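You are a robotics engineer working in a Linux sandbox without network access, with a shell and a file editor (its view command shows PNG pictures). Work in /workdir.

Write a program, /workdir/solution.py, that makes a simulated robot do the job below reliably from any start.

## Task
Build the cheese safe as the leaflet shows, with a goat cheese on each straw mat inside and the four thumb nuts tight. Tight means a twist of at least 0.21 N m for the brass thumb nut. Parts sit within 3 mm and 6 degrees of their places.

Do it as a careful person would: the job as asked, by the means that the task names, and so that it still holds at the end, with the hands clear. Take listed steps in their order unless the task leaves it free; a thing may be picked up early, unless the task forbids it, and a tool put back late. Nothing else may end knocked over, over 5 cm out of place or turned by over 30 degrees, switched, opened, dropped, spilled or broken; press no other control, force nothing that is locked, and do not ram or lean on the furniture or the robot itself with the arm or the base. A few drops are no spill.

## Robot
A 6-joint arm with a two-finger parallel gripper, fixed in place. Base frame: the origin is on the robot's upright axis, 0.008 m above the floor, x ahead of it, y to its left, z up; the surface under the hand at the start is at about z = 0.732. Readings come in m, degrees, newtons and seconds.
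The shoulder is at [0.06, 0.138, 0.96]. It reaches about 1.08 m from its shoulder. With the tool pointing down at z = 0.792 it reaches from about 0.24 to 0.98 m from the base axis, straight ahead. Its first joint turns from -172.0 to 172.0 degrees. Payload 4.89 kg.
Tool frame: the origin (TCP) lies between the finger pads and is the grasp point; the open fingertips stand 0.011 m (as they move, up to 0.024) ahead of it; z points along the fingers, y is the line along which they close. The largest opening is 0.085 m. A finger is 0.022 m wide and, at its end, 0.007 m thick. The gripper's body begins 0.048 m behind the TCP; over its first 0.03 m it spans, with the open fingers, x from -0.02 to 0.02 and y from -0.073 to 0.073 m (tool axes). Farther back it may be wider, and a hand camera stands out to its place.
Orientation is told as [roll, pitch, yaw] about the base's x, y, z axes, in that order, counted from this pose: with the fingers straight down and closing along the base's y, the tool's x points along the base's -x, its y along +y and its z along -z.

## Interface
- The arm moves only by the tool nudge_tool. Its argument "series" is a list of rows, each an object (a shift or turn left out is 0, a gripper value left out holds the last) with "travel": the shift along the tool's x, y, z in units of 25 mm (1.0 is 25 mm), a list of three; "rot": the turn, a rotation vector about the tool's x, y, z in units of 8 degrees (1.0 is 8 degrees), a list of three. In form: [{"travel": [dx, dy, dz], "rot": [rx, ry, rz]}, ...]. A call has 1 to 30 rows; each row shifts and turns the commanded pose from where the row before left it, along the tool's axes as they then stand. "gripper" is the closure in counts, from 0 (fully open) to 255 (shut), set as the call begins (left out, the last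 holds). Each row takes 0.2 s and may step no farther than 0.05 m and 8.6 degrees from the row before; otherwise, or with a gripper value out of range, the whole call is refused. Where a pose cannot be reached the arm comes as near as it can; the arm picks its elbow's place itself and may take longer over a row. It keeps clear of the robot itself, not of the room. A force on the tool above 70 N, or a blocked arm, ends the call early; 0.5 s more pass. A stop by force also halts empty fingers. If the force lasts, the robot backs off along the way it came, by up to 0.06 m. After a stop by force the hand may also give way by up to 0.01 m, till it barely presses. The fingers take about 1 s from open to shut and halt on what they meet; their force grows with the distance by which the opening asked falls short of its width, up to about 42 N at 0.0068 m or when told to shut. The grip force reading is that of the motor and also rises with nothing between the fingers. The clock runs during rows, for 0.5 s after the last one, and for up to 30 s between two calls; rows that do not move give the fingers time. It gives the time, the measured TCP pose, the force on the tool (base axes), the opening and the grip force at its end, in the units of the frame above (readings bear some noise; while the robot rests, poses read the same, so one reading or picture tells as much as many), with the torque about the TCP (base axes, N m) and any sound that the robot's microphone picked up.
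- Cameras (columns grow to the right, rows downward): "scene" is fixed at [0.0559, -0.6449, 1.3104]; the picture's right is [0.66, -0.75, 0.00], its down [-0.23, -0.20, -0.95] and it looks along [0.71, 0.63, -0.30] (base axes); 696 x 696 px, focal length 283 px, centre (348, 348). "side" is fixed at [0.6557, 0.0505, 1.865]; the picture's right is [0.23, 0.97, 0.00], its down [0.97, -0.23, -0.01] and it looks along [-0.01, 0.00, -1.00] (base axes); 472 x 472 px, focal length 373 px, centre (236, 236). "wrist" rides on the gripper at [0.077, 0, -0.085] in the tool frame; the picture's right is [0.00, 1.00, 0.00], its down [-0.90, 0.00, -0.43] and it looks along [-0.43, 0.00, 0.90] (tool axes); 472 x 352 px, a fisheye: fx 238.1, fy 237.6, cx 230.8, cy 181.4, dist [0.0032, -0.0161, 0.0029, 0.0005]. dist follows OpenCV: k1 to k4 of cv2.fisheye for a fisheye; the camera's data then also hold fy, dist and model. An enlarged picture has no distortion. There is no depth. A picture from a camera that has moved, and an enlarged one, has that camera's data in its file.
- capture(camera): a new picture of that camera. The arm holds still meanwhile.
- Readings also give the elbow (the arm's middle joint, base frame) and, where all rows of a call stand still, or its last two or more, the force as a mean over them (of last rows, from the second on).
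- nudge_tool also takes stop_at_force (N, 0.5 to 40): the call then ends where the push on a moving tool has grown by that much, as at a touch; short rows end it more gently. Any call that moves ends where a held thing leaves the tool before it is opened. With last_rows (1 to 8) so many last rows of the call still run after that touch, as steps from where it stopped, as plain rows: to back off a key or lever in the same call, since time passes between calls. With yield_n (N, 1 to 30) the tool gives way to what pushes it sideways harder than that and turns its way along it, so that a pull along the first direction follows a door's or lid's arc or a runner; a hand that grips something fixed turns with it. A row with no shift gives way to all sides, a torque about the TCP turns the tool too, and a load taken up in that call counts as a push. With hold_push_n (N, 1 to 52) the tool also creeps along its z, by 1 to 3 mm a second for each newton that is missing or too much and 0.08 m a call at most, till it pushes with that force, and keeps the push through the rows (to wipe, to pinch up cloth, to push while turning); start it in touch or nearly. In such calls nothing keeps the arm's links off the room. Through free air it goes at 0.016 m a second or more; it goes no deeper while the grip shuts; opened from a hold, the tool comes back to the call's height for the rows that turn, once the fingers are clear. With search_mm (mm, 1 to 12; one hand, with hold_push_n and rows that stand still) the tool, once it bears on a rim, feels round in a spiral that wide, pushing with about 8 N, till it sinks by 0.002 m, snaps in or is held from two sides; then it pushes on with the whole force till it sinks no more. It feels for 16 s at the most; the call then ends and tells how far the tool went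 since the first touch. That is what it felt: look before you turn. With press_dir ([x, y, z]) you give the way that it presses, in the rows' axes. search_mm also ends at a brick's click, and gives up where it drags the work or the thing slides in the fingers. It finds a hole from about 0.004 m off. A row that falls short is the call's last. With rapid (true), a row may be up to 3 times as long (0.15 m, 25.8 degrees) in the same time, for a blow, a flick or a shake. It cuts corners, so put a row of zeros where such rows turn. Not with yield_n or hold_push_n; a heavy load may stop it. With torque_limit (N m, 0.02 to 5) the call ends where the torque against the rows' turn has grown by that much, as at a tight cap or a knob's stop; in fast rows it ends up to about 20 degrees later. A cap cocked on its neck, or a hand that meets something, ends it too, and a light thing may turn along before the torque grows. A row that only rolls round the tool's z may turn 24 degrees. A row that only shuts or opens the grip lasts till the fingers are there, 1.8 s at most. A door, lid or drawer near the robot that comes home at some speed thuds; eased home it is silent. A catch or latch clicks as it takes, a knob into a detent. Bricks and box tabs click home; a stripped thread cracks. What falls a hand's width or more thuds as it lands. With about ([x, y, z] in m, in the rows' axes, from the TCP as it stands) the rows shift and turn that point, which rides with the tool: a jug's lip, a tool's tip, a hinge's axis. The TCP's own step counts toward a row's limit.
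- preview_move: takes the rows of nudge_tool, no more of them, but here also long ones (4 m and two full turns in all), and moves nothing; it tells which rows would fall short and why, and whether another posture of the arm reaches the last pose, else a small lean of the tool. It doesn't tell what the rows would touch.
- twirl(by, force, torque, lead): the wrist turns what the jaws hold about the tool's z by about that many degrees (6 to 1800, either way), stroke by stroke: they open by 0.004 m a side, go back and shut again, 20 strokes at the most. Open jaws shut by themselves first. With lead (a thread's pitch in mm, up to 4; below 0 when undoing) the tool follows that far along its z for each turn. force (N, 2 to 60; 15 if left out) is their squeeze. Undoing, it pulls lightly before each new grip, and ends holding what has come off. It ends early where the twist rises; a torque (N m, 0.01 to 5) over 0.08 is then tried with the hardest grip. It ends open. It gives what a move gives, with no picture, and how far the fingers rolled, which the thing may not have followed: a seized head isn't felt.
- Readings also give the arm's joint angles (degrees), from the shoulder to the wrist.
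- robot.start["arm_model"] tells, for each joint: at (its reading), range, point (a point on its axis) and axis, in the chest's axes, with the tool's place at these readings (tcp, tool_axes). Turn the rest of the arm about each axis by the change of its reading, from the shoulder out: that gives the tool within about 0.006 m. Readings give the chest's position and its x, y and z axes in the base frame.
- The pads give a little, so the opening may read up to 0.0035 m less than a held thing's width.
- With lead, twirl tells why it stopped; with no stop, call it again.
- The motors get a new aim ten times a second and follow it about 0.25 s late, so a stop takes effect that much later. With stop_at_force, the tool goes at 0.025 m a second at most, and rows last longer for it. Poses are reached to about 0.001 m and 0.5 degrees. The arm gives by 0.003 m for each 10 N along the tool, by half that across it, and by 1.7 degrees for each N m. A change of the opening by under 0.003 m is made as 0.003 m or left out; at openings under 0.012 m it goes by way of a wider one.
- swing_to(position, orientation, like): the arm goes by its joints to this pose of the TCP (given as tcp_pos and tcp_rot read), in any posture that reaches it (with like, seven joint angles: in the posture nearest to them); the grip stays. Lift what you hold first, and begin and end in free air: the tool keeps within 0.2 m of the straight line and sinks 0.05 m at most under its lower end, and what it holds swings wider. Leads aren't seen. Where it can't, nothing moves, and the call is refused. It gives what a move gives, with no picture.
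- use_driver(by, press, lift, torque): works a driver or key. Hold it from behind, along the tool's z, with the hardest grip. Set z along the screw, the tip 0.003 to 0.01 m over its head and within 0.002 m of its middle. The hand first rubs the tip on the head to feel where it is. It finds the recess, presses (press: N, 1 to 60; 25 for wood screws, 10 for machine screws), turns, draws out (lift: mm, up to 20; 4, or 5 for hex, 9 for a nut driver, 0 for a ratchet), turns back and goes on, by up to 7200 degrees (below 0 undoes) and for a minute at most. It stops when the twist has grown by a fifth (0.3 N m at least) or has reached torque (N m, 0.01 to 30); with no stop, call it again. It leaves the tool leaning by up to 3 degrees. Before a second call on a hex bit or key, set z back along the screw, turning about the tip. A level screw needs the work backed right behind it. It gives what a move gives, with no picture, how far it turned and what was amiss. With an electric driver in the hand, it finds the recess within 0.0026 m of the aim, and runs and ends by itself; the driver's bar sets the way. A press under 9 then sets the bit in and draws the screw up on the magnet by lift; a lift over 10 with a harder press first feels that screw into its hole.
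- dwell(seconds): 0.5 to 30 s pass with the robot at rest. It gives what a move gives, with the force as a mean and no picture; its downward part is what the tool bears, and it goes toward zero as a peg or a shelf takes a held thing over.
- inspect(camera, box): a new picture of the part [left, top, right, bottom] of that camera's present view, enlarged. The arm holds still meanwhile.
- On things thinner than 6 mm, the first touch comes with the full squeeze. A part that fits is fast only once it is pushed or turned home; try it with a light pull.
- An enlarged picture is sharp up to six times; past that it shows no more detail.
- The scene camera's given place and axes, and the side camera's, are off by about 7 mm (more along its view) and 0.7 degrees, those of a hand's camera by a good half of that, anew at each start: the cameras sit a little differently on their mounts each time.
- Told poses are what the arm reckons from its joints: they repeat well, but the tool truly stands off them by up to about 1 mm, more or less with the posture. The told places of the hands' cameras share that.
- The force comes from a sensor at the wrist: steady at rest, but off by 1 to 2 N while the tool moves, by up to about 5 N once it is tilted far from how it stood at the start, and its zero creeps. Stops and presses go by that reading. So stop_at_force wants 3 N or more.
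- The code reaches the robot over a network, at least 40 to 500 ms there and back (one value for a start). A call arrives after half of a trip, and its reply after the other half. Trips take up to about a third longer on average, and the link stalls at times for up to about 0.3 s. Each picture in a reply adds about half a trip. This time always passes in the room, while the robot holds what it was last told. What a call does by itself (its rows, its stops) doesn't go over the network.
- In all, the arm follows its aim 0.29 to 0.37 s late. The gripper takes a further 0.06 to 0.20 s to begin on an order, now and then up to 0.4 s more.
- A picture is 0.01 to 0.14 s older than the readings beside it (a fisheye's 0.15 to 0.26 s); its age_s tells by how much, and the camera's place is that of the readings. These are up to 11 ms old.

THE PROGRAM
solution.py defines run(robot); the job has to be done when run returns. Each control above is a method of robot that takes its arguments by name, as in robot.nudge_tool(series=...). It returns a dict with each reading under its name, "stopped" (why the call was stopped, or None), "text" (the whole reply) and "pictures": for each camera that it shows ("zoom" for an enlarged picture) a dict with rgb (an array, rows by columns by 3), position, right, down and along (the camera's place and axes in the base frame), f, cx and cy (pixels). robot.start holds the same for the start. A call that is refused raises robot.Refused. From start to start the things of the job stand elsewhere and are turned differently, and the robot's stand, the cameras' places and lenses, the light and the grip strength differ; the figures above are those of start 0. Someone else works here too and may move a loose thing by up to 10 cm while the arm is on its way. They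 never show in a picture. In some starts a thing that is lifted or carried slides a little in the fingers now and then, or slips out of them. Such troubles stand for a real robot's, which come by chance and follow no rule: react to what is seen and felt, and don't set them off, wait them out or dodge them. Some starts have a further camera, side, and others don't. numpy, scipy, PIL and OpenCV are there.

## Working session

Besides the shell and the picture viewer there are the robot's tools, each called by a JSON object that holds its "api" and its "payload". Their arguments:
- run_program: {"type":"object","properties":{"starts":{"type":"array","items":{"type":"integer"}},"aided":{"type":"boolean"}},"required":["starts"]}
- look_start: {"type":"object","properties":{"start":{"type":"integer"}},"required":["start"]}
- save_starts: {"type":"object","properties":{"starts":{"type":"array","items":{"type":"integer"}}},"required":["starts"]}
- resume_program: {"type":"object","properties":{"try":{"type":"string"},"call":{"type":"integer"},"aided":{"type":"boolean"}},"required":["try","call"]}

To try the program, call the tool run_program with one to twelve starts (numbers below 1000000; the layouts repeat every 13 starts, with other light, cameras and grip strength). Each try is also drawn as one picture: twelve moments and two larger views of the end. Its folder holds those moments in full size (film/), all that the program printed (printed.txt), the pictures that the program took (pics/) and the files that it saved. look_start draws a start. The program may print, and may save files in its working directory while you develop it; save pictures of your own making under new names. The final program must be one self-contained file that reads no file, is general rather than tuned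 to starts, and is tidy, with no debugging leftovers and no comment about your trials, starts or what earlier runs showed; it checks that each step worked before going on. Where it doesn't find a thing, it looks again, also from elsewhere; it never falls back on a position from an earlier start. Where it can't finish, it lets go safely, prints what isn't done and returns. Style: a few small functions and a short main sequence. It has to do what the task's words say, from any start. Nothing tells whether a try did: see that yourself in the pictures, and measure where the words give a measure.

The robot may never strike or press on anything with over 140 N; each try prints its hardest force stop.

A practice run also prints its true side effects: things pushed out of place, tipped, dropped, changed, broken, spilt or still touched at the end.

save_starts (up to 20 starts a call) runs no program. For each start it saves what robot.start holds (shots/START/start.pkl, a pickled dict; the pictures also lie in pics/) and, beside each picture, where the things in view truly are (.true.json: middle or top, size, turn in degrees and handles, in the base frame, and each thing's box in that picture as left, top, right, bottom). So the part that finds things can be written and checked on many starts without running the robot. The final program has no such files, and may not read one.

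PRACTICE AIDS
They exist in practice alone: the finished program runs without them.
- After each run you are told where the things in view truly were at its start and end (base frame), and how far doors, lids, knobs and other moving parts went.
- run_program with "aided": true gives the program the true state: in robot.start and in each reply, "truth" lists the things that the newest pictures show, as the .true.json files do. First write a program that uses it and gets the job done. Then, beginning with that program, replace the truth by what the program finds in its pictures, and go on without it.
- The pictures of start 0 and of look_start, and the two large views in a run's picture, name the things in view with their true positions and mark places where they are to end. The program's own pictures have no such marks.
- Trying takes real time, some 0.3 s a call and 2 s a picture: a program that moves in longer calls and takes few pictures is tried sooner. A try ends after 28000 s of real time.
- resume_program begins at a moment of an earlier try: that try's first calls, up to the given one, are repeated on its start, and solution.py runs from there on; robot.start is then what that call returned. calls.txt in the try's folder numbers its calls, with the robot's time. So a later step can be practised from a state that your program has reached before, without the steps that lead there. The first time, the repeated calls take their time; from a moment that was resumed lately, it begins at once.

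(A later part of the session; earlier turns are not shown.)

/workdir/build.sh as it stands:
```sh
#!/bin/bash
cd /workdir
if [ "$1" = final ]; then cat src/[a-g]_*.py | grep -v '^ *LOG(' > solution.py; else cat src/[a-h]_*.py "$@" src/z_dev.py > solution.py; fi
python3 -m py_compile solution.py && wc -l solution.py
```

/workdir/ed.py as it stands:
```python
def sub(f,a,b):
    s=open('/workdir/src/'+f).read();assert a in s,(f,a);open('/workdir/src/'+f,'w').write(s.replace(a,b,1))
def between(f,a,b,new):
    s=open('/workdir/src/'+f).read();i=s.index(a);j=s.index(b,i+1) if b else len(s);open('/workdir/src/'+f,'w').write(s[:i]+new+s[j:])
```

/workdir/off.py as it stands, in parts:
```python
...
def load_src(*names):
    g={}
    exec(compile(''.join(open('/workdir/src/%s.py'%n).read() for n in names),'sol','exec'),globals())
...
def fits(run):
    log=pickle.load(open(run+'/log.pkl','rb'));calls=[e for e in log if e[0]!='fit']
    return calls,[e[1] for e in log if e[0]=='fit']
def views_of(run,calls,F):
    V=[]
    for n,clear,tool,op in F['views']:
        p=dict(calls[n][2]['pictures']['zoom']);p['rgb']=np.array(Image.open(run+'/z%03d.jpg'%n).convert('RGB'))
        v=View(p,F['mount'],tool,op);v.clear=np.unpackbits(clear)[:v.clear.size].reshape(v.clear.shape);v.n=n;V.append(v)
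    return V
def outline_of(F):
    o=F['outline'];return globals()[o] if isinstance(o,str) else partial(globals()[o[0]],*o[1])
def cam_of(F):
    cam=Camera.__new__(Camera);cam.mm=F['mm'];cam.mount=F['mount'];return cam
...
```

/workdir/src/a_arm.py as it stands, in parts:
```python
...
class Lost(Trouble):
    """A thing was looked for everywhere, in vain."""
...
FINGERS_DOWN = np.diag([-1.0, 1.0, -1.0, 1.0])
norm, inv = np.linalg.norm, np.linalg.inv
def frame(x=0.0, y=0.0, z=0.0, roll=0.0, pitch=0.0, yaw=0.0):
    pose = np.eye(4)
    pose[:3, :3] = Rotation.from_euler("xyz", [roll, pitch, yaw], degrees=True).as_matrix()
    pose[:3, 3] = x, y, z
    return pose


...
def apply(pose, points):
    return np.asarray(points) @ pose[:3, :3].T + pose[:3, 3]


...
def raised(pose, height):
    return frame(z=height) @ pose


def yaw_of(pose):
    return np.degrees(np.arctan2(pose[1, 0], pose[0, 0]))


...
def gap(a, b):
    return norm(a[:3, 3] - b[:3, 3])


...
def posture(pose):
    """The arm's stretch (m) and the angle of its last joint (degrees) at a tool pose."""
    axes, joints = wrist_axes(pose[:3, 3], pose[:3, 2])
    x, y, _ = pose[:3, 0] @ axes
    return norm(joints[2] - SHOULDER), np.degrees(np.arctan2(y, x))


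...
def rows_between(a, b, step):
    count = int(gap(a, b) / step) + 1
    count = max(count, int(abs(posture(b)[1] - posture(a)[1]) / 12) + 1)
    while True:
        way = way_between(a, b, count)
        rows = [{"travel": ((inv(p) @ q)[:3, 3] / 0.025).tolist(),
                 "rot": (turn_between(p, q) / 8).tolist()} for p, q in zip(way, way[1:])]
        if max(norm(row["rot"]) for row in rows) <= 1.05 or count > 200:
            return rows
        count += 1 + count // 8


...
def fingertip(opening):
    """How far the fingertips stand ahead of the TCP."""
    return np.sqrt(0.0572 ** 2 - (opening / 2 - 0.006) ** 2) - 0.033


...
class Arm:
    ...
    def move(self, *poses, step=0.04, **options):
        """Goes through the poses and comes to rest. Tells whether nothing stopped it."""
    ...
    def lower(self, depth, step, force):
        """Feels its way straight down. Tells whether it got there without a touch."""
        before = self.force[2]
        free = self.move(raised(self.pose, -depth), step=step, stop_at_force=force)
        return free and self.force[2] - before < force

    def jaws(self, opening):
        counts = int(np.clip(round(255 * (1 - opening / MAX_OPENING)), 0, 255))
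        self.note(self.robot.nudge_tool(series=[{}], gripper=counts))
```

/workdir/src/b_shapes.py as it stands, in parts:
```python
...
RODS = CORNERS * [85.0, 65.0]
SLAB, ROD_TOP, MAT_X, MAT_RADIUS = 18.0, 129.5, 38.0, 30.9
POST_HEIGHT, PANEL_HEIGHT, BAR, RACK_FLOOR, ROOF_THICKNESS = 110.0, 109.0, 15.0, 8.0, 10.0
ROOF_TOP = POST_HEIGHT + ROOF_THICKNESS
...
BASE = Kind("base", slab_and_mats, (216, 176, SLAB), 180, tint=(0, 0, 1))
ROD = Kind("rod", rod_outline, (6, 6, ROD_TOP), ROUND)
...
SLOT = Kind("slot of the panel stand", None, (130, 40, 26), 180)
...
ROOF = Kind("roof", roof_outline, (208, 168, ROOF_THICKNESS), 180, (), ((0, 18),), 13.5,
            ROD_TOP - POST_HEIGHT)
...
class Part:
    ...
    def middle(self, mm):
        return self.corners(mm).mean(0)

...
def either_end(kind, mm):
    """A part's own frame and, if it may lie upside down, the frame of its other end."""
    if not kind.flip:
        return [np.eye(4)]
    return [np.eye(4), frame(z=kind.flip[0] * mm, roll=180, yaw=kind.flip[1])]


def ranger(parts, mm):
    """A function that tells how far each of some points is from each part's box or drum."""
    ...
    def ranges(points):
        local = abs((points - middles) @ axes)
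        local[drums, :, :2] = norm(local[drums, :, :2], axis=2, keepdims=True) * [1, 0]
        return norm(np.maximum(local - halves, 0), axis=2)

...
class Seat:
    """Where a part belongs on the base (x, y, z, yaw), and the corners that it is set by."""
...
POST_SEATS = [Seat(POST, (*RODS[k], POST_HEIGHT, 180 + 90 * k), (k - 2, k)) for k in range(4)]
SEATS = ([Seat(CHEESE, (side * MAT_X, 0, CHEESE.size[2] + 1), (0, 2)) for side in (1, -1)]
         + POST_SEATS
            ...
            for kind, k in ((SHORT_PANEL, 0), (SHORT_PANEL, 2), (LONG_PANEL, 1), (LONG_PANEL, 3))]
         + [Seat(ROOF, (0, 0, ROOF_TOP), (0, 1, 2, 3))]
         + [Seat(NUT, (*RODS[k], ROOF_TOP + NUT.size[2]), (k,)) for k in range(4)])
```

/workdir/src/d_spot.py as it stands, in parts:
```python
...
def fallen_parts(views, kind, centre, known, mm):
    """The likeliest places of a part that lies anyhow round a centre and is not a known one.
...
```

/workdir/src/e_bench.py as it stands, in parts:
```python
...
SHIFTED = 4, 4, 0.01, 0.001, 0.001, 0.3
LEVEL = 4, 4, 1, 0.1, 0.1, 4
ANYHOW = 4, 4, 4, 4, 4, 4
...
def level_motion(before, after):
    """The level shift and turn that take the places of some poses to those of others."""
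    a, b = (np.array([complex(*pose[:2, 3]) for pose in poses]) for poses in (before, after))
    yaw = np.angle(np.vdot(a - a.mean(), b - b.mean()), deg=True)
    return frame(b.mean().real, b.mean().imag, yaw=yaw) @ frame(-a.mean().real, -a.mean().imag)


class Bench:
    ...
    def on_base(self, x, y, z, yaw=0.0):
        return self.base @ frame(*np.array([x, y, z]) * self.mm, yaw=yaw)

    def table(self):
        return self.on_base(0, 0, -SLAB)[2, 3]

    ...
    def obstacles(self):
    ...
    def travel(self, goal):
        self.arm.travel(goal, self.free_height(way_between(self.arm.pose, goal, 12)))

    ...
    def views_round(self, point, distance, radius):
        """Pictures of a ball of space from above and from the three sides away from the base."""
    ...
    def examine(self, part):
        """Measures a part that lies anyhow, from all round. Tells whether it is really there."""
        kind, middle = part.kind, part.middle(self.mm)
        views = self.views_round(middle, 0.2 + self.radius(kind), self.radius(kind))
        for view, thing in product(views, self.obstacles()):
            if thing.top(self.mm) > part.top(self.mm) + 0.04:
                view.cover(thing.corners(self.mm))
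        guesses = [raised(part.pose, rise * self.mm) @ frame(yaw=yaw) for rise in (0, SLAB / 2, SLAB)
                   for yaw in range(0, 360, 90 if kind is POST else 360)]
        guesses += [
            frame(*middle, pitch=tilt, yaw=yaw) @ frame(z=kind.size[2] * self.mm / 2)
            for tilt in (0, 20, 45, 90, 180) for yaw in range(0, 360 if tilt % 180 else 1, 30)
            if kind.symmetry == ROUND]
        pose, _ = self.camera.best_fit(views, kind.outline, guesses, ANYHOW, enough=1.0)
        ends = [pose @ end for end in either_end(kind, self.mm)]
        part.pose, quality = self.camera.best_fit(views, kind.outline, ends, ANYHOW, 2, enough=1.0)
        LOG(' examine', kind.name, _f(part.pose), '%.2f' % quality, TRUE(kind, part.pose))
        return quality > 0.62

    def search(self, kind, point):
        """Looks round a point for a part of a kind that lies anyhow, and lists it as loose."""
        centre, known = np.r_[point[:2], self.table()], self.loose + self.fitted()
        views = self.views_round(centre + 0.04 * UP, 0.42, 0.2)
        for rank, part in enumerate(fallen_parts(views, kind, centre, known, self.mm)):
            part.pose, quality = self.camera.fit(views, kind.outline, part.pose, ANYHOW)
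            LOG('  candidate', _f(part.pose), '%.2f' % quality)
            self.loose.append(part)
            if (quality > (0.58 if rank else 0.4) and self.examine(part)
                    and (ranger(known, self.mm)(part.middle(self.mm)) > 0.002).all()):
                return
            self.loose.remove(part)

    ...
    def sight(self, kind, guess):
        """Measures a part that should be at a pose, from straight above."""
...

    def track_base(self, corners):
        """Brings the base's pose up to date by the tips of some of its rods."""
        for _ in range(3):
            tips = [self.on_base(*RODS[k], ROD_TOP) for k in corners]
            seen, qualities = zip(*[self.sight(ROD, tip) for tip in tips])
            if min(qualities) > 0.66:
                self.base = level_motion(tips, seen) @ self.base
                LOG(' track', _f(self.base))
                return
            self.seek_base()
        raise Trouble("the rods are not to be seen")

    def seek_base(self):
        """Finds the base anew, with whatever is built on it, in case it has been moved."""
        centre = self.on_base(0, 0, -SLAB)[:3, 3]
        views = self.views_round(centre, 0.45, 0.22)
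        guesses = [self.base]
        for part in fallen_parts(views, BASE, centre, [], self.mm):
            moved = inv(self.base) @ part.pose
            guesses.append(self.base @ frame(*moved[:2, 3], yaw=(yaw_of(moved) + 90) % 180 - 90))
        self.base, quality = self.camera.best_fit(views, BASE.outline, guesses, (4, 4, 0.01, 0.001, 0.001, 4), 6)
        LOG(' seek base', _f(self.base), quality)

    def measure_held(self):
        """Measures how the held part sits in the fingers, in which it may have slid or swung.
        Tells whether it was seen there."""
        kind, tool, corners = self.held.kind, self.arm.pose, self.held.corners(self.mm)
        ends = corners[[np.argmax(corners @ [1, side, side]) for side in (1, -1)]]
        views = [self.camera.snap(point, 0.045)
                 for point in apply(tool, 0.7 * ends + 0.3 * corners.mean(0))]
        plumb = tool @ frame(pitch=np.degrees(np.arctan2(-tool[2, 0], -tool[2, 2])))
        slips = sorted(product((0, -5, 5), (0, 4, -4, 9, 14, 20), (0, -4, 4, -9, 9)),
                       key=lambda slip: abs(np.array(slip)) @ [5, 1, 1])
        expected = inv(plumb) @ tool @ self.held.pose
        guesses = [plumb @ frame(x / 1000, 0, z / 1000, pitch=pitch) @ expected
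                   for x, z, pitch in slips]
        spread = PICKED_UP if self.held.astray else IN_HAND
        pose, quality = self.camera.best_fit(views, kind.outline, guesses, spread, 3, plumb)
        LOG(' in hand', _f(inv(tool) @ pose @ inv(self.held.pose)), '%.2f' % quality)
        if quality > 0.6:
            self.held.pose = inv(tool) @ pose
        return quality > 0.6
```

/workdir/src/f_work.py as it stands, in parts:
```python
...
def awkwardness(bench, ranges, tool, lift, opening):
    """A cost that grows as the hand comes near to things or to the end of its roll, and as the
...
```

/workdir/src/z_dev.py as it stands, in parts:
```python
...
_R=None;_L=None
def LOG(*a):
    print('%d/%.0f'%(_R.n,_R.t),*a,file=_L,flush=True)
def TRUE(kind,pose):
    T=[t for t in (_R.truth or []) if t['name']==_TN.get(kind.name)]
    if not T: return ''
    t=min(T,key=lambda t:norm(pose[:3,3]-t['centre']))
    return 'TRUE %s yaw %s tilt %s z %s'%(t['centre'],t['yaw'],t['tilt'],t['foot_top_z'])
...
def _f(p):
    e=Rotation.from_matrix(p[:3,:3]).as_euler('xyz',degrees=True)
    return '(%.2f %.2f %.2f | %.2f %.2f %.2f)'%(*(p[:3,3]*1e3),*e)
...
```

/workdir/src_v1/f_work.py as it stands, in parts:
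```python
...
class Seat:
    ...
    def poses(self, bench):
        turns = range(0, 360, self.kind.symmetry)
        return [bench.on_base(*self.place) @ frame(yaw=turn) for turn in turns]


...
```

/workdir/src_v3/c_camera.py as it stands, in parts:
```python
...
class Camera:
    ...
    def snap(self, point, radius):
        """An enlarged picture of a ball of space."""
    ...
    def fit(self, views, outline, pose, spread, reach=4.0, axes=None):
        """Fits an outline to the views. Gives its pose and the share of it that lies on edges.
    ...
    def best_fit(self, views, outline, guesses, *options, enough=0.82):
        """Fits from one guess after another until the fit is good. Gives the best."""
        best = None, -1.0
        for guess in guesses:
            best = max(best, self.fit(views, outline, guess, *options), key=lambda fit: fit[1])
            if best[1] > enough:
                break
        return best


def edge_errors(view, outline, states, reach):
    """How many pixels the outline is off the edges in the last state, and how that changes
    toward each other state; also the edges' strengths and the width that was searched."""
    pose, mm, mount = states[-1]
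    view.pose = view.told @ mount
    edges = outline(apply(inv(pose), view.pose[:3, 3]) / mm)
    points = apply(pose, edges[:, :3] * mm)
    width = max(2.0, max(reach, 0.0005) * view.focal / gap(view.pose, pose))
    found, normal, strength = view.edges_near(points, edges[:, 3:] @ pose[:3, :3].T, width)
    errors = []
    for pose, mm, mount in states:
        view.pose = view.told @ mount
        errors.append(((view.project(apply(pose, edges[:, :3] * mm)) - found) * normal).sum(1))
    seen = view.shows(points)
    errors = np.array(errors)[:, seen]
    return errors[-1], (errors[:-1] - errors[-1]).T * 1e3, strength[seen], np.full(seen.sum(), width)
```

View /workdir/pics/m.png

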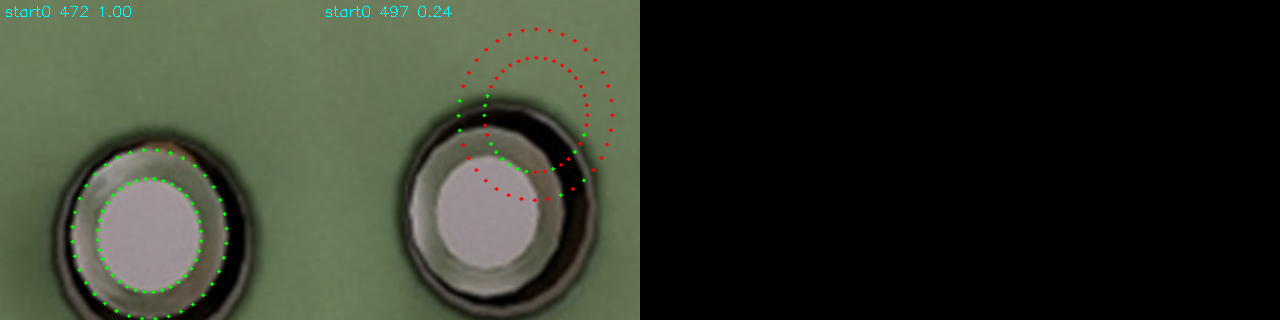

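```bash
cd /workdir && cat > t_q3.py <<'EOF'
exec(open('off.py').read());load_src('a_arm','b_shapes','c_camera','d_spot')
for run in sorted(glob.glob('runs/'+sys.argv[1])):
    calls,FS=fits(run);last={}
    for F in FS:
        if F['who']=='examine' and F['reach']==2 and F['out'][1]>last.get(F['n'],{'out':(0,-1)})['out'][1]: last[F['n']]=F
    out=[]
    for n,F in last.items():
        V=views_of(run,calls,F);cam=cam_of(F);o=outline_of(F)
        q=[cam.fit([v],o,F['out'][0],(1,1,1,.1,.1,.1),1)[1] for v in V]
        out.append('%d:%s %.2f>%.2f/%.2f'%(n,(F['outline'] if isinstance(F['outline'],str) else F['outline'][0])[:3],F['out'][1],np.mean(q),np.mean(sorted(q)[1:])))
    print(run,' | '.join(out))
EOF
python3 t_q3.py '02[78]*'; python3 t_q3.py '025_start[27]'
```

```text
runs/027_start0 16:pan 0.78>0.81/0.87 | 63:pan 0.68>0.82/0.86 | 79:pan 0.72>0.83/0.86 | 184:pan 0.59>0.63/0.66 | 192:pan 0.64>0.72/0.79 | 200:pan 0.84>0.84/0.87 | 216:pan 0.62>0.73/0.80 | 265:pan 0.78>0.84/0.87 | 306:pan 0.88>0.92/0.94 | 314:pan 0.43>0.51/0.57 | 322:pan 0.53>0.58/0.61 | 338:pan 0.89>0.91/0.93 | 402:roo 0.96>0.99/0.99 | 410:roo 0.97>0.98/0.99 | 444:roo 0.93>0.94/0.96 | 496:nut 0.65>0.79/0.81 | 506:nut 0.60>0.79/0.82 | 522:nut 0.63>0.78/0.81 | 530:nut 0.74>0.78/0.81 | 583:nut 0.87>1.00/1.00 | 593:nut 0.85>1.00/1.00 | 695:nut 0.44>0.49/0.55 | 703:nut 0.45>0.46/0.50 | 727:nut 0.34>0.35/0.47 | 743:nut 0.33>0.43/0.50 | 751:nut 0.46>0.56/0.64 | 767:nut 0.41>0.46/0.53 | 775:nut 0.41>0.48/0.56 | 791:nut 0.40>0.43/0.47 | 824:nut 0.39>0.44/0.45 | 840:nut 0.30>0.30/0.35
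runs/028_start0 10:nut 0.87>1.00/1.00 | 34:nut 0.71>0.84/0.87 | 58:nut 0.82>1.00/1.00 | 85:nut 0.78>1.00/1.00 | 95:nut 0.59>1.00/1.00 | 111:nut 0.67>1.00/1.00 | 119:nut 0.65>1.00/1.00 | 143:nut 0.65>0.86/0.89 | 167:nut 0.78>1.00/1.00 | 220:nut 0.31>0.34/0.36 | 282:nut 0.69>0.86/0.89 | 290:nut 0.73>0.84/0.86 | 315:nut 0.73>1.00/1.00 | 342:nut 0.98>1.00/1.00 | 350:nut 1.00>1.00/1.00 | 395:nut 0.73>1.00/1.00 | 419:nut 0.72>0.87/0.89 | 443:nut 0.69>1.00/1.00 | 470:nut 0.98>1.00/1.00 | 480:nut 0.80>1.00/1.00 | 675:nut 0.67>0.84/0.85 | 704:nut 0.98>1.00/1.00 | 714:nut 1.00>1.00/1.00 | 741:nut 0.90>1.00/1.00
runs/025_start2 64:pos 0.95>0.97/0.98 | 76:pos 0.95>0.98/0.99 | 133:pos 0.95>0.97/0.99 | 145:pos 0.95>0.98/0.99 | 172:pos 0.95>0.97/0.99 | 229:pos 0.99>0.99/1.00 | 241:pos 0.99>0.99/1.00 | 289:pos 0.38>0.36/0.40 | 305:pos 0.98>0.98/0.98 | 313:pos 0.97>0.98/0.98 | 341:pos 0.97>0.98/0.99 | 368:pos 0.98>0.99/0.99 | 380:pos 0.96>0.98/0.99
runs/025_start7 64:pos 0.86>0.93/0.95 | 72:pos 0.43>0.43/0.48 | 84:pos 0.89>0.93/0.94 | 140:pos 0.92>0.95/0.99 | 152:pos 0.88>0.94/0.98 | 268:pos 0.42>0.50/0.56 | 370:pos 0.49>0.59/0.64 | 434:pos 0.53>0.94/0.95 | 450:pos 0.34>0.37/0.40 | 494:pos 0.45>0.57/0.62 | 510:pos 0.30>0.31/0.32
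```

```bash
cd /workdir && python3 - <<'EOF'
from ed import *
sub('a_arm.py','''    count = int(gap(a, b) / step) + 1
    count = max(count, int(abs(posture(b)[1] - posture(a)[1]) / 12) + 1)
''','''    """The rows from pose to pose. They sink slowly, so that nothing can be struck hard."""
    roll = abs(posture(b)[1] - posture(a)[1])
    count = int(max(gap(a, b) / step, (a[2, 3] - b[2, 3]) / 0.018, roll / 12)) + 1
''')
sub('c_camera.py','''def edge_errors(''','''def edge_errors(''')
sub('c_camera.py','''        return best


def edge_errors(''','''        return best

    def likeness(self, views, outline, pose):
        """How well an outline suits all views but the worst, if each may be a little off."""
        qualities = [self.fit([view], outline, pose, (1, 1, 1, 0.1, 0.1, 0.1), 1)[1] for view in views]
        return np.mean(sorted(qualities)[1:])


def edge_errors(''')
between('e_bench.py','''        ends = [pose @ end''','''    def search(''','''        poses = [self.camera.fit(views, kind.outline, pose @ end, ANYHOW, 2)[0]
                 for end in either_end(kind, self.mm)]
        qualities = [self.camera.likeness(views, kind.outline, pose) for pose in poses]
        part.pose = poses[np.argmax(qualities)]
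        LOG(' examine', kind.name, _f(part.pose), '%.2f' % max(qualities), TRUE(kind, part.pose))
        return max(qualities) > 0.74

''')
between('e_bench.py','''    def track_base''','''    def measure_held''','''    def track_base(self, corners):
        """Brings the base's pose up to date by the tips of some of its rods."""
        for enough in (0.62, 0.58, 0.54):
            tips = [self.on_base(*RODS[k], ROD_TOP) for k in corners]
            seen, qualities = zip(*[self.sight(ROD, tip) for tip in tips])
            if min(qualities) > enough:
                self.base = level_motion(tips, seen) @ self.base
                LOG(' track', _f(self.base))
                return
            self.seek_base()
        raise Lost("the rods are not to be seen")

    def seek_base(self):
        """Finds the base anew, by its slab or its roof, in case it has been moved."""
        kind, top = (ROOF, ROOF_TOP) if ROOF_SEAT in self.done else (BASE, 0)
        centre, before = self.on_base(0, 0, -SLAB)[:3, 3], self.on_base(0, 0, top)
        views, guesses = self.views_round(before[:3, 3], 0.42, 0.22), [before]
        for part in fallen_parts(views, kind, centre, [], self.mm):
            moved = inv(before) @ part.pose
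            guesses.append(before @ frame(*moved[:2, 3], yaw=(yaw_of(moved) + 90) % 180 - 90))
        pose, quality = self.camera.best_fit(views, kind.outline, guesses, SLID, 6)
        LOG(' seek base', _f(pose), quality)
        if quality > 0.65:
            self.base = pose @ frame(z=-top * self.mm)

''')
sub('e_bench.py','LEVEL = 4, 4, 1','SLID = 4, 4, 0.01, 0.001, 0.001, 4\nLEVEL = 4, 4, 1')
sub('b_shapes.py','SEATS = ([Seat','ROOF_SEAT = Seat(ROOF, (0, 0, ROOF_TOP), (0, 1, 2, 3))\nSEATS = ([Seat')
sub('b_shapes.py','+ [Seat(ROOF, (0, 0, ROOF_TOP), (0, 1, 2, 3))]','+ [ROOF_SEAT]')
EOF
python3 rec.py '026_start1' 398 440 -v | cut -c1-170 | grep -v 'sight'; python3 mont.py pics/m.png 4 0.7 runs/026_start1/z402.jpg runs/026_start1/z408.jpg runs/026_start1/z410.jpg runs/026_start1/z416.jpg runs/027_start0/z170.jpg runs/027_start0/z176.jpg runs/027_start0/z259.jpg runs/027_start0/z265.jpg
```

```text
== 026_start1
398 [nudge_tool] ['heard: thud, thud']
398 DROP long panel 5 18
398 TROUBLE practice long panel (815 225 1035|-180 -0.1 -122)
408 fallen long panel ['0.75', '0.75', '0.74', '0.74', '0.74'] ['(878 47 748|-88 0.2 154)']
408 candidate (878 47 745|-90 0.5 154) 0.92
416 examine long panel (879 47 745|-90 0.2 154) 0.84 TRUE [904, 97, 746] yaw 154.0 tilt 90
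424 track (676 96 761|0.1 0.2 77)
428 grooves 0.01 -0.58 0.15 span 150.80
436 examine long panel (879 47 745|-90 0.3 154) 0.88 TRUE [904, 97, 746] yaw 154.0 tilt 90
436 TROUBLE the long panel cannot be reached long panel (946 95 971|180 2.2 178)
```

View /workdir/pics/m.png

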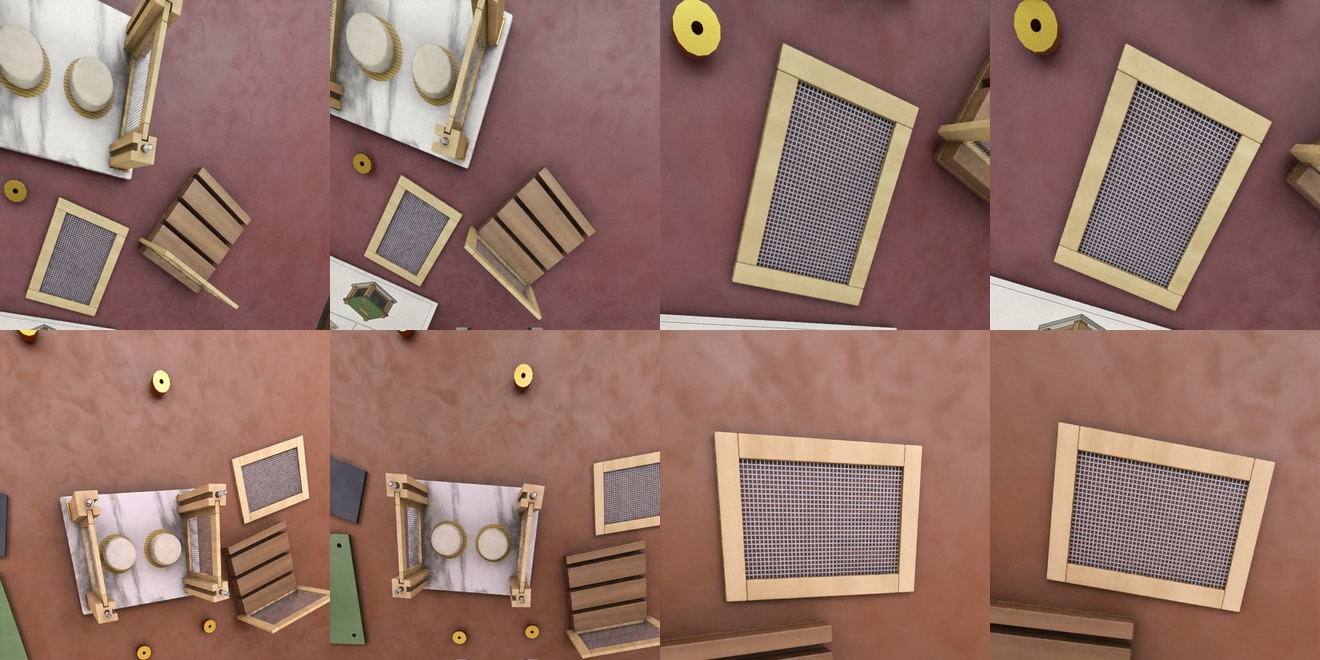

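```bash
cd /workdir && cat > src/x_flip.py <<'EOF'

def tip_pose(hinge, span, rise, slant, opening, turn):
    return (hinge @ frame(roll=rise) @ frame(y=span, z=0.001, roll=-slant)
            @ frame(y=-opening / 2, z=fingertip(opening), yaw=turn) @ FINGERS_DOWN)
def _after(b):
    arm=b.arm;part=[p for p in b.loose if p.astray][0];mm=b.mm;k=part.kind
    opts=[];R=b.ranges(but=part)
    for yaw,turn in product((0,180),(0,180)):
        span=PANEL_HEIGHT*mm
        hinge=frame(*part.middle(mm)[:2],b.table(),yaw=yaw_of(part.pose)+yaw)@frame(y=-span/2)
        c=[awkwardness(b,R,raised(tip_pose(hinge,span,*s,turn),.004),.02,s[2]) for s in((0,3.5,.085),(30,3.5,.079),(55,3.5,.079),(97,55,.02))]
        LOG('option',yaw,turn,np.round(c));opts.append((sum(c),hinge,turn))
    _,hinge,turn=min(opts,key=lambda o:o[0])
    def show(*a): LOG(*a,_f(arm.pose),arm.opening,arm.force,TRUE(k,part.pose))
    t=tip_pose(hinge,span+.002,0,3.4,.085,turn)
    arm.jaws(.085);b.travel(raised(t,.02));show('above')
    arm.lower(.03,.001,3.5);show('down')
    arm.jaws(.079);show('shut');b.camera.snap(arm.pose[:3,3],.1)
    now=arm.pose@inv(tip_pose(np.eye(4),span,0,3.4,arm.opening,turn));LOG('hinge',_f(inv(hinge)@now))
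    hinge[:3,3]=now[:3,3];hinge=raised(hinge,-.0025);w=arm.opening
    for i,rise in enumerate((4,10,20,30,40,50,55)):
        hinge=hinge@frame(y=-.002*(i<3))
        arm.move(tip_pose(hinge,span,rise,3.4,w,turn),step=.003);show('rise',rise)
    b.camera.snap(arm.pose[:3,3],.1)
    for rise,slant in((65,15),(75,27),(85,40),(90,45)):
        arm.move(tip_pose(hinge,span,rise,slant,w,turn),step=.003);show('rise',rise)
    b.camera.snap(arm.pose[:3,3],.1)
EOF
python3 mkres.py 026_start1:456;./build.sh src/x_state.py src/x_flip.py
```

```text
026_start1 resume at call 456 plan 8
1663 solution.py
```

{"api": "resume_program", "payload": {"try": "026_start1", "call": 456, "aided": true}}

```text
start 1: the program ran to its end; ended at 921 s after 18 calls; force stops 0; side effects: none; picture: runs/029_start1/film.png
truly, at the start (base frame, m): grooved post middle [0.496, 0.201, 0.798], turned -133.0 degrees; grooved post middle [0.701, 0.247, 0.798], turned -44.0 degrees; grooved post middle [0.649, 0.325, 0.798], turned 151.0 degrees; grooved post middle [0.547, 0.348, 0.798], turned 116.0 degrees; short mesh panel middle [0.824, 0.337, 0.806], turned -129.0 degrees; short mesh panel middle [0.857, 0.31, 0.806], turned -129.0 degrees; long mesh panel middle [0.89, 0.284, 0.806], turned -129.0 degrees; long mesh panel middle [0.923, 0.257, 0.806], turned -129.0 degrees; round goat cheese middle [0.89, 0.094, 0.759], turned 94.0 degrees; round goat cheese middle [0.433, -0.142, 0.759], turned -67.0 degrees; cheese safe roof middle [0.742, -0.191, 0.763], turned 152.0 degrees; brass thumb nut middle [0.478, 0.373, 0.751], turned 109.0 degrees; brass thumb nut middle [0.548, 0.281, 0.751], turned -64.0 degrees; brass thumb nut middle [0.801, 0.029, 0.751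], turned -78.0 degrees; brass thumb nut middle [0.448, 0.1, 0.751], turned 158.0 degrees; cheese slate middle [0.545, -0.093, 0.746], turned -103.0 degrees
truly, at the end (base frame, m): grooved post middle [0.631, 0.196, 0.817], turned -103.0 degrees; grooved post middle [0.759, 0.166, 0.817], turned 171.0 degrees; grooved post middle [0.721, -0.002, 0.817], turned 77.0 degrees; grooved post middle [0.593, 0.028, 0.817], turned -12.0 degrees; short mesh panel middle [0.694, 0.18, 0.816], turned 166.0 degrees; short mesh panel middle [0.657, 0.013, 0.816], turned 166.0 degrees; long mesh panel middle [0.901, 0.091, 0.746], turned 154.0 degrees; long mesh panel middle [0.923, 0.257, 0.806], turned -129.0 degrees; round goat cheese middle [0.667, 0.059, 0.777], turned 178.0 degrees; round goat cheese middle [0.685, 0.134, 0.777], turned -49.0 degrees; cheese safe roof middle [0.742, -0.191, 0.763], turned 152.0 degrees; brass thumb nut middle [0.478, 0.373, 0.751], turned 109.0 degrees; brass thumb nut middle [0.548, 0.281, 0.751], turned -64.0 degrees; brass thumb nut middle [0.801, 0.029, 0.751], turned -78.0 degrees; brass thumb nut middle [0.448, 0.1, 0.751], turned 158.0 degrees; leaflet middle [1.046, -0.083, 0.876], turned -111.0 degrees
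done 8
```

```bash
cd /workdir; python3 rec.py '029*' -v | cut -c1-160
```

```text
== 029_start1
0 resumed [0.9447, 0.0943, 0.9719] [0.9446, 0.0945, 0.9717]
0 option 0 0 [16. inf inf inf]
0 option 0 180 [14. inf inf inf]
0 option 180 0 [14. 1. 2. 0.]
0 option 180 180 [16. 3. inf inf]
2 above (910 111 777|-177 0.0 154) 0.0853 [0.9 0. 0.8] TRUE [904, 97, 746] yaw 154.0 tilt 90
3 [nudge_tool] STOP ['stopped in row 25: force']
3 down (911 112 756|-177 0.0 154) 0.0853 [1.5 0.5 1.6] TRUE [904, 97, 746] yaw 154.0 tilt 90
4 shut (911 111 758|-177 0.0 154) 0.08 [1.4 0.4 5.2] TRUE [904, 97, 746] yaw 154.0 tilt 90
5 hinge (0.3 1.3 -0.8|0.1 0.0 -0.1)
6 rise 4 (909 110 761|180 -0.1 154) 0.08 [1.8 0.1 4.5] TRUE [903, 97, 746] yaw 154.0 tilt 90
7 rise 10 (907 104 766|173 0.1 154) 0.0793 [1.4 1.2 2. ] TRUE [901, 92, 746] yaw 154.0 tilt 90
8 rise 20 (903 97 778|163 0.0 154) 0.0793 [1.1 0.3 0.4] TRUE [901, 91, 746] yaw 154.0 tilt 90
9 rise 30 (901 90 789|153 0.0 154) 0.0793 [1.7 0.5 1.2] TRUE [901, 91, 746] yaw 154.0 tilt 90
10 rise 40 (896 82 798|143 0.0 154) 0.0793 [1.4 0.6 1.6] TRUE [901, 91, 746] yaw 154.0 tilt 90
11 rise 50 (892 72 804|133 -0.1 154) 0.0793 [1.3 1.1 1.7] TRUE [901, 91, 746] yaw 154.0 tilt 90
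12 rise 55 (888 67 807|128 -0.1 154) 0.0793 [1.7 0.7 1.8] TRUE [901, 91, 746] yaw 154.0 tilt 90
14 rise 65 (881 51 818|130 0.2 154) 0.0793 [1.7 1.2 1.5] TRUE [901, 91, 746] yaw 154.0 tilt 90
15 rise 75 (873 34 825|132 0.1 154) 0.0793 [1.2 0.8 1.6] TRUE [901, 91, 746] yaw 154.0 tilt 90
16 rise 85 (864 16.7 830|135 -0.3 154) 0.0793 [1.6 0.7 1.6] TRUE [901, 91, 746] yaw 154.0 tilt 90
17 rise 90 (860 8.3 830|135 0.1 154) 0.0793 [1.7 0.9 1.6] TRUE [901, 91, 746] yaw 154.0 tilt 90
```

```bash
cd /workdir && cat > src/x_flip.py <<'EOF'

def tip_pose(hinge, span, rise, slant, opening, turn):
    return (hinge @ frame(roll=rise) @ frame(y=span, z=0.001, roll=-slant)
            @ frame(y=-opening / 2, z=fingertip(opening), yaw=turn) @ FINGERS_DOWN)
def _after(b):
    arm=b.arm;part=[p for p in b.loose if p.astray][0];mm=b.mm;k=part.kind;span=PANEL_HEIGHT*mm;turn=0
    def T(): return min([t for t in _R.truth if t['name']=='long mesh panel'],key=lambda t:t['centre'][2])
    def show(*a): LOG(*a,'z%.1f'%(arm.pose[2,3]*1e3),arm.opening,arm.force,arm.moment,T()['centre'],T()['tilt'])
    for slant,press,w2 in((2.5,.002,.081),(3.4,.001,.079),(1.5,.004,.079)):
        hinge=frame(*T()['centre'][:2],b.table(),yaw=yaw_of(part.pose)+180)@frame(y=-span/2)
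        t=tip_pose(hinge,span+.003,0,slant,.085,turn)
        arm.jaws(.085);arm.move(raised(t,.02));show('above',slant,press,w2)
        arm.lower(.03,.001,3.5);show('down')
        arm.move(raised(arm.pose,.001),step=.001)
        arm.move(frame(*-.005*hinge[:3,1])@arm.pose,step=.001);show('engaged')
        arm.move(raised(arm.pose,-press),step=.001);show('pressed')
        arm.jaws(w2);show('shut')
        now=arm.pose@inv(tip_pose(np.eye(4),span,0,slant,arm.opening,turn));LOG('hinge',_f(inv(hinge)@now))
        hinge[:3,3]=now[:3,3];w=arm.opening
        for i,rise in enumerate((2,4,7,10,15)):
            arm.move(tip_pose(raised(hinge,-press),span,rise,slant,w,turn),step=.003);show('rise',rise)
        if abs(T()['tilt']-90)>5: break
    else: return
    for rise,slant in((25,slant),(40,slant),(55,slant),(65,15),(75,27),(85,40),(90,45)):
        arm.move(tip_pose(raised(hinge,-press),span,rise,slant,w,turn),step=.003);show('rise',rise)
    b.camera.snap(arm.pose[:3,3],.1)
EOF
./build.sh src/x_state.py src/x_flip.py
```

```text
1662 solution.py
```

{"api": "resume_program", "payload": {"try": "026_start1", "call": 456, "aided": true}}

```text
start 1: the program ran to its end; ended at 904 s after 8 calls; force stops 0; side effects: safe panel2 is still touched; picture: runs/030_start1/film.png
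truly, at the start (base frame, m): grooved post middle [0.496, 0.201, 0.798], turned -133.0 degrees; grooved post middle [0.701, 0.247, 0.798], turned -44.0 degrees; grooved post middle [0.649, 0.325, 0.798], turned 151.0 degrees; grooved post middle [0.547, 0.348, 0.798], turned 116.0 degrees; short mesh panel middle [0.824, 0.337, 0.806], turned -129.0 degrees; short mesh panel middle [0.857, 0.31, 0.806], turned -129.0 degrees; long mesh panel middle [0.89, 0.284, 0.806], turned -129.0 degrees; long mesh panel middle [0.923, 0.257, 0.806], turned -129.0 degrees; round goat cheese middle [0.89, 0.094, 0.759], turned 94.0 degrees; round goat cheese middle [0.433, -0.142, 0.759], turned -67.0 degrees; cheese safe roof middle [0.742, -0.191, 0.763], turned 152.0 degrees; brass thumb nut middle [0.478, 0.373, 0.751], turned 109.0 degrees; brass thumb nut middle [0.548, 0.281, 0.751], turned -64.0 degrees; brass thumb nut middle [0.801, 0.029, 0.751], turned -78.0 degrees; brass thumb nut middle [0.448, 0.1, 0.751], turned 158.0 degrees; cheese slate middle [0.545, -0.093, 0.746], turned -103.0 degrees
truly, at the end (base frame, m): grooved post middle [0.631, 0.196, 0.817], turned -103.0 degrees; grooved post middle [0.759, 0.166, 0.817], turned 171.0 degrees; grooved post middle [0.721, -0.002, 0.817], turned 77.0 degrees; grooved post middle [0.593, 0.028, 0.817], turned -12.0 degrees; short mesh panel middle [0.694, 0.18, 0.816], turned 166.0 degrees; short mesh panel middle [0.657, 0.013, 0.816], turned 166.0 degrees; long mesh panel middle [0.901, 0.092, 0.746], turned 154.0 degrees; long mesh panel middle [0.923, 0.257, 0.806], turned -129.0 degrees; round goat cheese middle [0.667, 0.059, 0.777], turned 178.0 degrees; round goat cheese middle [0.685, 0.134, 0.777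], turned -49.0 degrees; cheese safe roof middle [0.742, -0.191, 0.763], turned 152.0 degrees; brass thumb nut middle [0.478, 0.373, 0.751], turned 109.0 degrees; brass thumb nut middle [0.548, 0.281, 0.751], turned -64.0 degrees; brass thumb nut middle [0.801, 0.029, 0.751], turned -78.0 degrees; brass thumb nut middle [0.448, 0.1, 0.751], turned 158.0 degrees; panel stand middle [0.874, 0.297, 0.756], turned -129.0 degrees
Giving up a part slipped out of the fingers
done 8
```

```bash
cd /workdir; python3 rec.py '030*' -v | cut -c1-160
```

```text
== 030_start1
0 resumed [0.9447, 0.0943, 0.9719] [0.9447, 0.0943, 0.9718]
2 above 2.5 0.002 0.081 z776.2 0.0853 [1.3 0.3 0.9] [-0.01 0.18 0.01] [904, 97, 0.746] 90
3 [nudge_tool] STOP ['stopped in row 23: force']
3 down z757.1 0.0853 [0.9 0. 1.4] [0.01 0.12 0.01] [904, 97, 0.746] 90
5 engaged z757.9 0.0853 [ 1.2 -0.3 0.3] [ 0.07 0.17 -0.01] [903, 97, 0.746] 90
6 pressed z757.1 0.0853 [1.3 0. 2. ] [-0.02 0.18 0. ] [903, 97, 0.746] 90
7 shut z759.5 0.0788 [-0.1 2.1 7.8] [-0.21 0.41 -0.06] [902, 94, 0.746] 90
7 hinge (-0.2 -4.2 0.8|-0.2 -0.1 -0.1)
8 [nudge_tool] STOP ['stopped in row 3: the held thing left the tool']
```

```bash
cd /workdir && python3 - <<'EOF'
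from ed import *
sub('x_flip.py',"    def T():","""    _n=arm.note
    def note(r):
        try: return _n(r)
        except Dropped: return r
    arm.note=note
    def T():""")
EOF
./build.sh src/x_state.py src/x_flip.py
```

```text
1667 solution.py
```

{"api": "resume_program", "payload": {"try": "026_start1", "call": 456, "aided": true}}

```text
start 1: the program ran to its end; ended at 955 s after 36 calls; force stops 0; side effects: none; picture: runs/031_start1/film.png
truly, at the start (base frame, m): grooved post middle [0.496, 0.201, 0.798], turned -133.0 degrees; grooved post middle [0.701, 0.247, 0.798], turned -44.0 degrees; grooved post middle [0.649, 0.325, 0.798], turned 151.0 degrees; grooved post middle [0.547, 0.348, 0.798], turned 116.0 degrees; short mesh panel middle [0.824, 0.337, 0.806], turned -129.0 degrees; short mesh panel middle [0.857, 0.31, 0.806], turned -129.0 degrees; long mesh panel middle [0.89, 0.284, 0.806], turned -129.0 degrees; long mesh panel middle [0.923, 0.257, 0.806], turned -129.0 degrees; round goat cheese middle [0.89, 0.094, 0.759], turned 94.0 degrees; round goat cheese middle [0.433, -0.142, 0.759], turned -67.0 degrees; cheese safe roof middle [0.742, -0.191, 0.763], turned 152.0 degrees; brass thumb nut middle [0.478, 0.373, 0.751], turned 109.0 degrees; brass thumb nut middle [0.548, 0.281, 0.751], turned -64.0 degrees; brass thumb nut middle [0.801, 0.029, 0.751], turned -78.0 degrees; brass thumb nut middle [0.448, 0.1, 0.751], turned 158.0 degrees; cheese slate middle [0.545, -0.093, 0.746], turned -103.0 degrees
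truly, at the end (base frame, m): grooved post middle [0.631, 0.196, 0.817], turned -103.0 degrees; grooved post middle [0.759, 0.166, 0.817], turned 171.0 degrees; grooved post middle [0.721, -0.002, 0.817], turned 77.0 degrees; grooved post middle [0.593, 0.028, 0.817], turned -12.0 degrees; short mesh panel middle [0.694, 0.18, 0.816], turned 166.0 degrees; short mesh panel middle [0.657, 0.013, 0.816], turned 166.0 degrees; long mesh panel middle [0.89, 0.071, 0.746], turned 154.0 degrees; long mesh panel middle [0.923, 0.257, 0.806], turned -129.0 degrees; round goat cheese middle [0.667, 0.059, 0.777], turned 178.0 degrees; round goat cheese middle [0.685, 0.134, 0.777], turned -49.0 degrees; cheese safe roof middle [0.742, -0.191, 0.763], turned 152.0 degrees; brass thumb nut middle [0.478, 0.373, 0.751], turned 109.0 degrees; brass thumb nut middle [0.548, 0.281, 0.751], turned -64.0 degrees; brass thumb nut middle [0.801, 0.029, 0.751], turned -78.0 degrees; brass thumb nut middle [0.448, 0.1, 0.751], turned 158.0 degrees; panel stand middle [0.874, 0.297, 0.756], turned -129.0 degrees
done 8
```

```bash
cd /workdir; python3 rec.py '031*' -v | cut -c1-160
```

```text
== 031_start1
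0 resumed [0.9447, 0.0943, 0.9719] [0.9447, 0.0943, 0.9718]
2 above 2.5 0.002 0.081 z776.2 0.0853 [1.3 0.3 0.9] [-0.01 0.18 0.01] [904, 97, 0.746] 90
3 [nudge_tool] STOP ['stopped in row 24: force']
3 down z757.1 0.0853 [0.9 0.6 1.2] [-0.06 0.13 0.01] [904, 97, 0.746] 90
5 engaged z758.0 0.0853 [1.3 0.1 0.7] [ 0. 0.19 -0.01] [903, 97, 0.746] 90
6 pressed z757.2 0.0853 [1.2 0.4 2.3] [-0.06 0.15 0. ] [903, 97, 0.746] 90
7 shut z759.6 0.0788 [0.6 1.6 7.4] [-0.22 0.29 -0.04] [902, 94, 0.746] 90
7 hinge (-0.5 -3.8 0.8|-0.1 -0.2 -0.1)
8 [nudge_tool] STOP ['stopped in row 3: the held thing left the tool']
8 rise 2 z759.7 0.0825 [1.5 1.2 2.3] [-0.1 0.18 -0.01] [901, 93, 0.746] 90
9 rise 4 z761.8 0.082 [1. 0.6 0.5] [-0.07 0.14 0. ] [901, 92, 0.746] 90
10 rise 7 z766.4 0.082 [0.9 0.4 1. ] [-0.04 0.15 0. ] [901, 92, 0.746] 90
11 rise 10 z770.0 0.082 [1. 0.4 0.7] [-0.05 0.17 0. ] [901, 92, 0.746] 90
12 rise 15 z775.5 0.082 [1. 0.4 0.8] [-0.05 0.18 0.02] [901, 92, 0.746] 90
14 above 3.4 0.001 0.079 z778.0 0.0848 [0.8 0.2 0.8] [ 0.01 0.11 -0.01] [901, 92, 0.746] 90
15 [nudge_tool] STOP ['stopped in row 25: force']
15 down z756.4 0.0853 [0.8 0.3 1.1] [-0.04 0.11 0.01] [901, 92, 0.746] 90
17 engaged z757.3 0.0848 [0.9 0.5 0.5] [-0.02 0.11 0. ] [901, 91, 0.746] 90
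18 pressed z756.6 0.0853 [1. 0.6 1.3] [-0.09 0.14 0. ] [901, 91, 0.746] 90
19 [nudge_tool] STOP ['stopped in row 1: the held thing left the tool']
19 shut z758.5 0.0795 [1.6 0.5 1.3] [-0.08 0.2 0. ] [897, 83, 0.746] 90
19 hinge (-0.5 -4.4 -0.6|-0.2 -0.4 -0.2)
20 rise 2 z760.1 0.0795 [1.4 0.8 1.4] [-0.07 0.16 0.01] [896, 83, 0.746] 90
21 rise 4 z762.6 0.0795 [0.7 0.2 0.5] [0. 0.1 0. ] [896, 83, 0.746] 90
22 rise 7 z766.5 0.0795 [0.9 0.3 0.7] [-0.03 0.13 0. ] [896, 83, 0.746] 90
23 rise 10 z769.4 0.0795 [1.6 0.4 0.7] [-0.05 0.24 0.01] [896, 83, 0.746] 90
24 rise 15 z776.3 0.0795 [1. 0.7 0.8] [-0.08 0.17 0.01] [896, 83, 0.746] 90
26 above 1.5 0.004 0.079 z775.8 0.0853 [0.8 0.3 0.7] [ 0. 0.11 -0.01] [896, 83, 0.746] 90
27 [nudge_tool] STOP ['stopped in row 20: force']
27 down z757.8 0.0853 [0.9 0.2 1.5] [-0.02 0.12 0.01] [896, 83, 0.746] 90
29 engaged z759.0 0.0853 [0.7 0.3 1.4] [ 0.02 0.05 -0.01] [896, 83, 0.746] 90
30 pressed z757.9 0.0855 [-0.4 0.9 6.5] [ 0.08 0.1 -0.01] [896, 82, 0.746] 90
31 [nudge_tool] STOP ['stopped in row 1: the held thing left the tool']
31 shut z759.1 0.0793 [ 1. -0.7 2.7] [-0.1 0.17 0.02] [891, 72, 0.746] 90
31 hinge (0.3 -7.7 2.4|-1.1 0.0 0.5)
32 rise 2 z761.6 0.0795 [0.7 0.6 5.4] [-0.31 0.17 0.01] [892, 73, 0.746] 90
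33 rise 4 z762.3 0.0805 [-0.3 -0.2 7.4] [-0.3 0.37 0.01] [892, 73, 0.746] 90
34 rise 7 z764.7 0.08 [ 1.1 -0.8 5.6] [-0.2 0.24 0.07] [892, 73, 0.746] 90
35 rise 10 z767.0 0.0795 [1.6 0.1 3.9] [-0.16 0.22 0.02] [891, 74, 0.746] 90
36 rise 15 z772.2 0.0788 [1.1 0.5 1. ] [-0.07 0.18 0.02] [890, 71, 0.746] 90
```

```bash
cd /workdir && cat > src/x_flip.py <<'EOF'

def tip_pose(hinge, span, rise, lean, opening, turn):
    return (hinge @ frame(roll=rise) @ frame(y=span, z=0.003, roll=-lean-rise)
            @ frame(y=-opening / 2, z=fingertip(opening), yaw=turn) @ FINGERS_DOWN)
def _after(b):
    arm=b.arm;part=[p for p in b.loose if p.astray][0];mm=b.mm;k=part.kind;span=PANEL_HEIGHT*mm;w=.04
    _n=arm.note
    def note(r):
        try: return _n(r)
        except Dropped: return r
    arm.note=note
    def T(): return min([t for t in _R.truth if t['name']=='long mesh panel'],key=lambda t:t['centre'][1])
    def show(*a): LOG(*a,np.round(arm.pose[:3,3]*1e3,1),arm.opening,arm.force,T()['centre'],T()['yaw'],T()['tilt'])
    hinge=frame(*T()['centre'][:2],b.table(),yaw=yaw_of(part.pose))@frame(y=-span/2)
    R=ranger([o for o in b.obstacles() if o.kind in(SLOT,BASE)],mm)
    xs=np.linspace(-.07,.07,15);ds=np.arange(0,.1,.001)
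    D=[next((d for d in ds if R(apply(hinge,[[x,-d,.003]])).min()<.0005),1) for x in xs];LOG(np.round(D,3))
    i=np.argmin(D);hinge=hinge@frame(x=xs[i])
    turn=min((0,180),key=lambda t:abs(posture(tip_pose(hinge,span,40,40,w,t))[1]))
    arm.jaws(w);b.travel(raised(tip_pose(hinge@frame(x=-xs[i]),span+.005,0,15,w,turn),.02));show('above')
    arm.lower(.03,.001,3.5);show('down')
    hinge=raised(hinge,arm.pose[2,3]+.001-tip_pose(hinge,span,0,15,w,turn)[2,3]);LOG(hinge[2,3]-b.table())
    arm.move(tip_pose(hinge@frame(x=-xs[i]),span+.005,0,15,w,turn),tip_pose(hinge@frame(x=-xs[i]),span-D[i]+.003,0,15,w,turn),step=.004);show('slid')
    arm.move(tip_pose(hinge@frame(x=-xs[i]),span-D[i]+.008,0,15,w,turn),tip_pose(hinge,span-D[i]+.008,0,15,w,turn),step=.004)
    arm.move(tip_pose(hinge,span-D[i]-.01,0,15,w,turn),step=.001,stop_at_force=3);show('wall')
    hinge[:2,3]=(arm.pose@inv(tip_pose(np.eye(4),span,0,15,w,turn)))[:2,3]
    for rise,lean,more in((5,15,1),(10,15,2),(20,20,3),(30,25,4),(45,35,5),(55,45,6),(62,55,7),(68,62,8),(74,66,9)):
        arm.move(tip_pose(hinge@frame(y=-more/1000),span-.001,rise,lean,w,turn),step=.003);show('rise',rise)
    b.camera.snap(arm.pose[:3,3],.1)
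EOF
./build.sh src/x_state.py src/x_flip.py
```

```text
1665 solution.py
```

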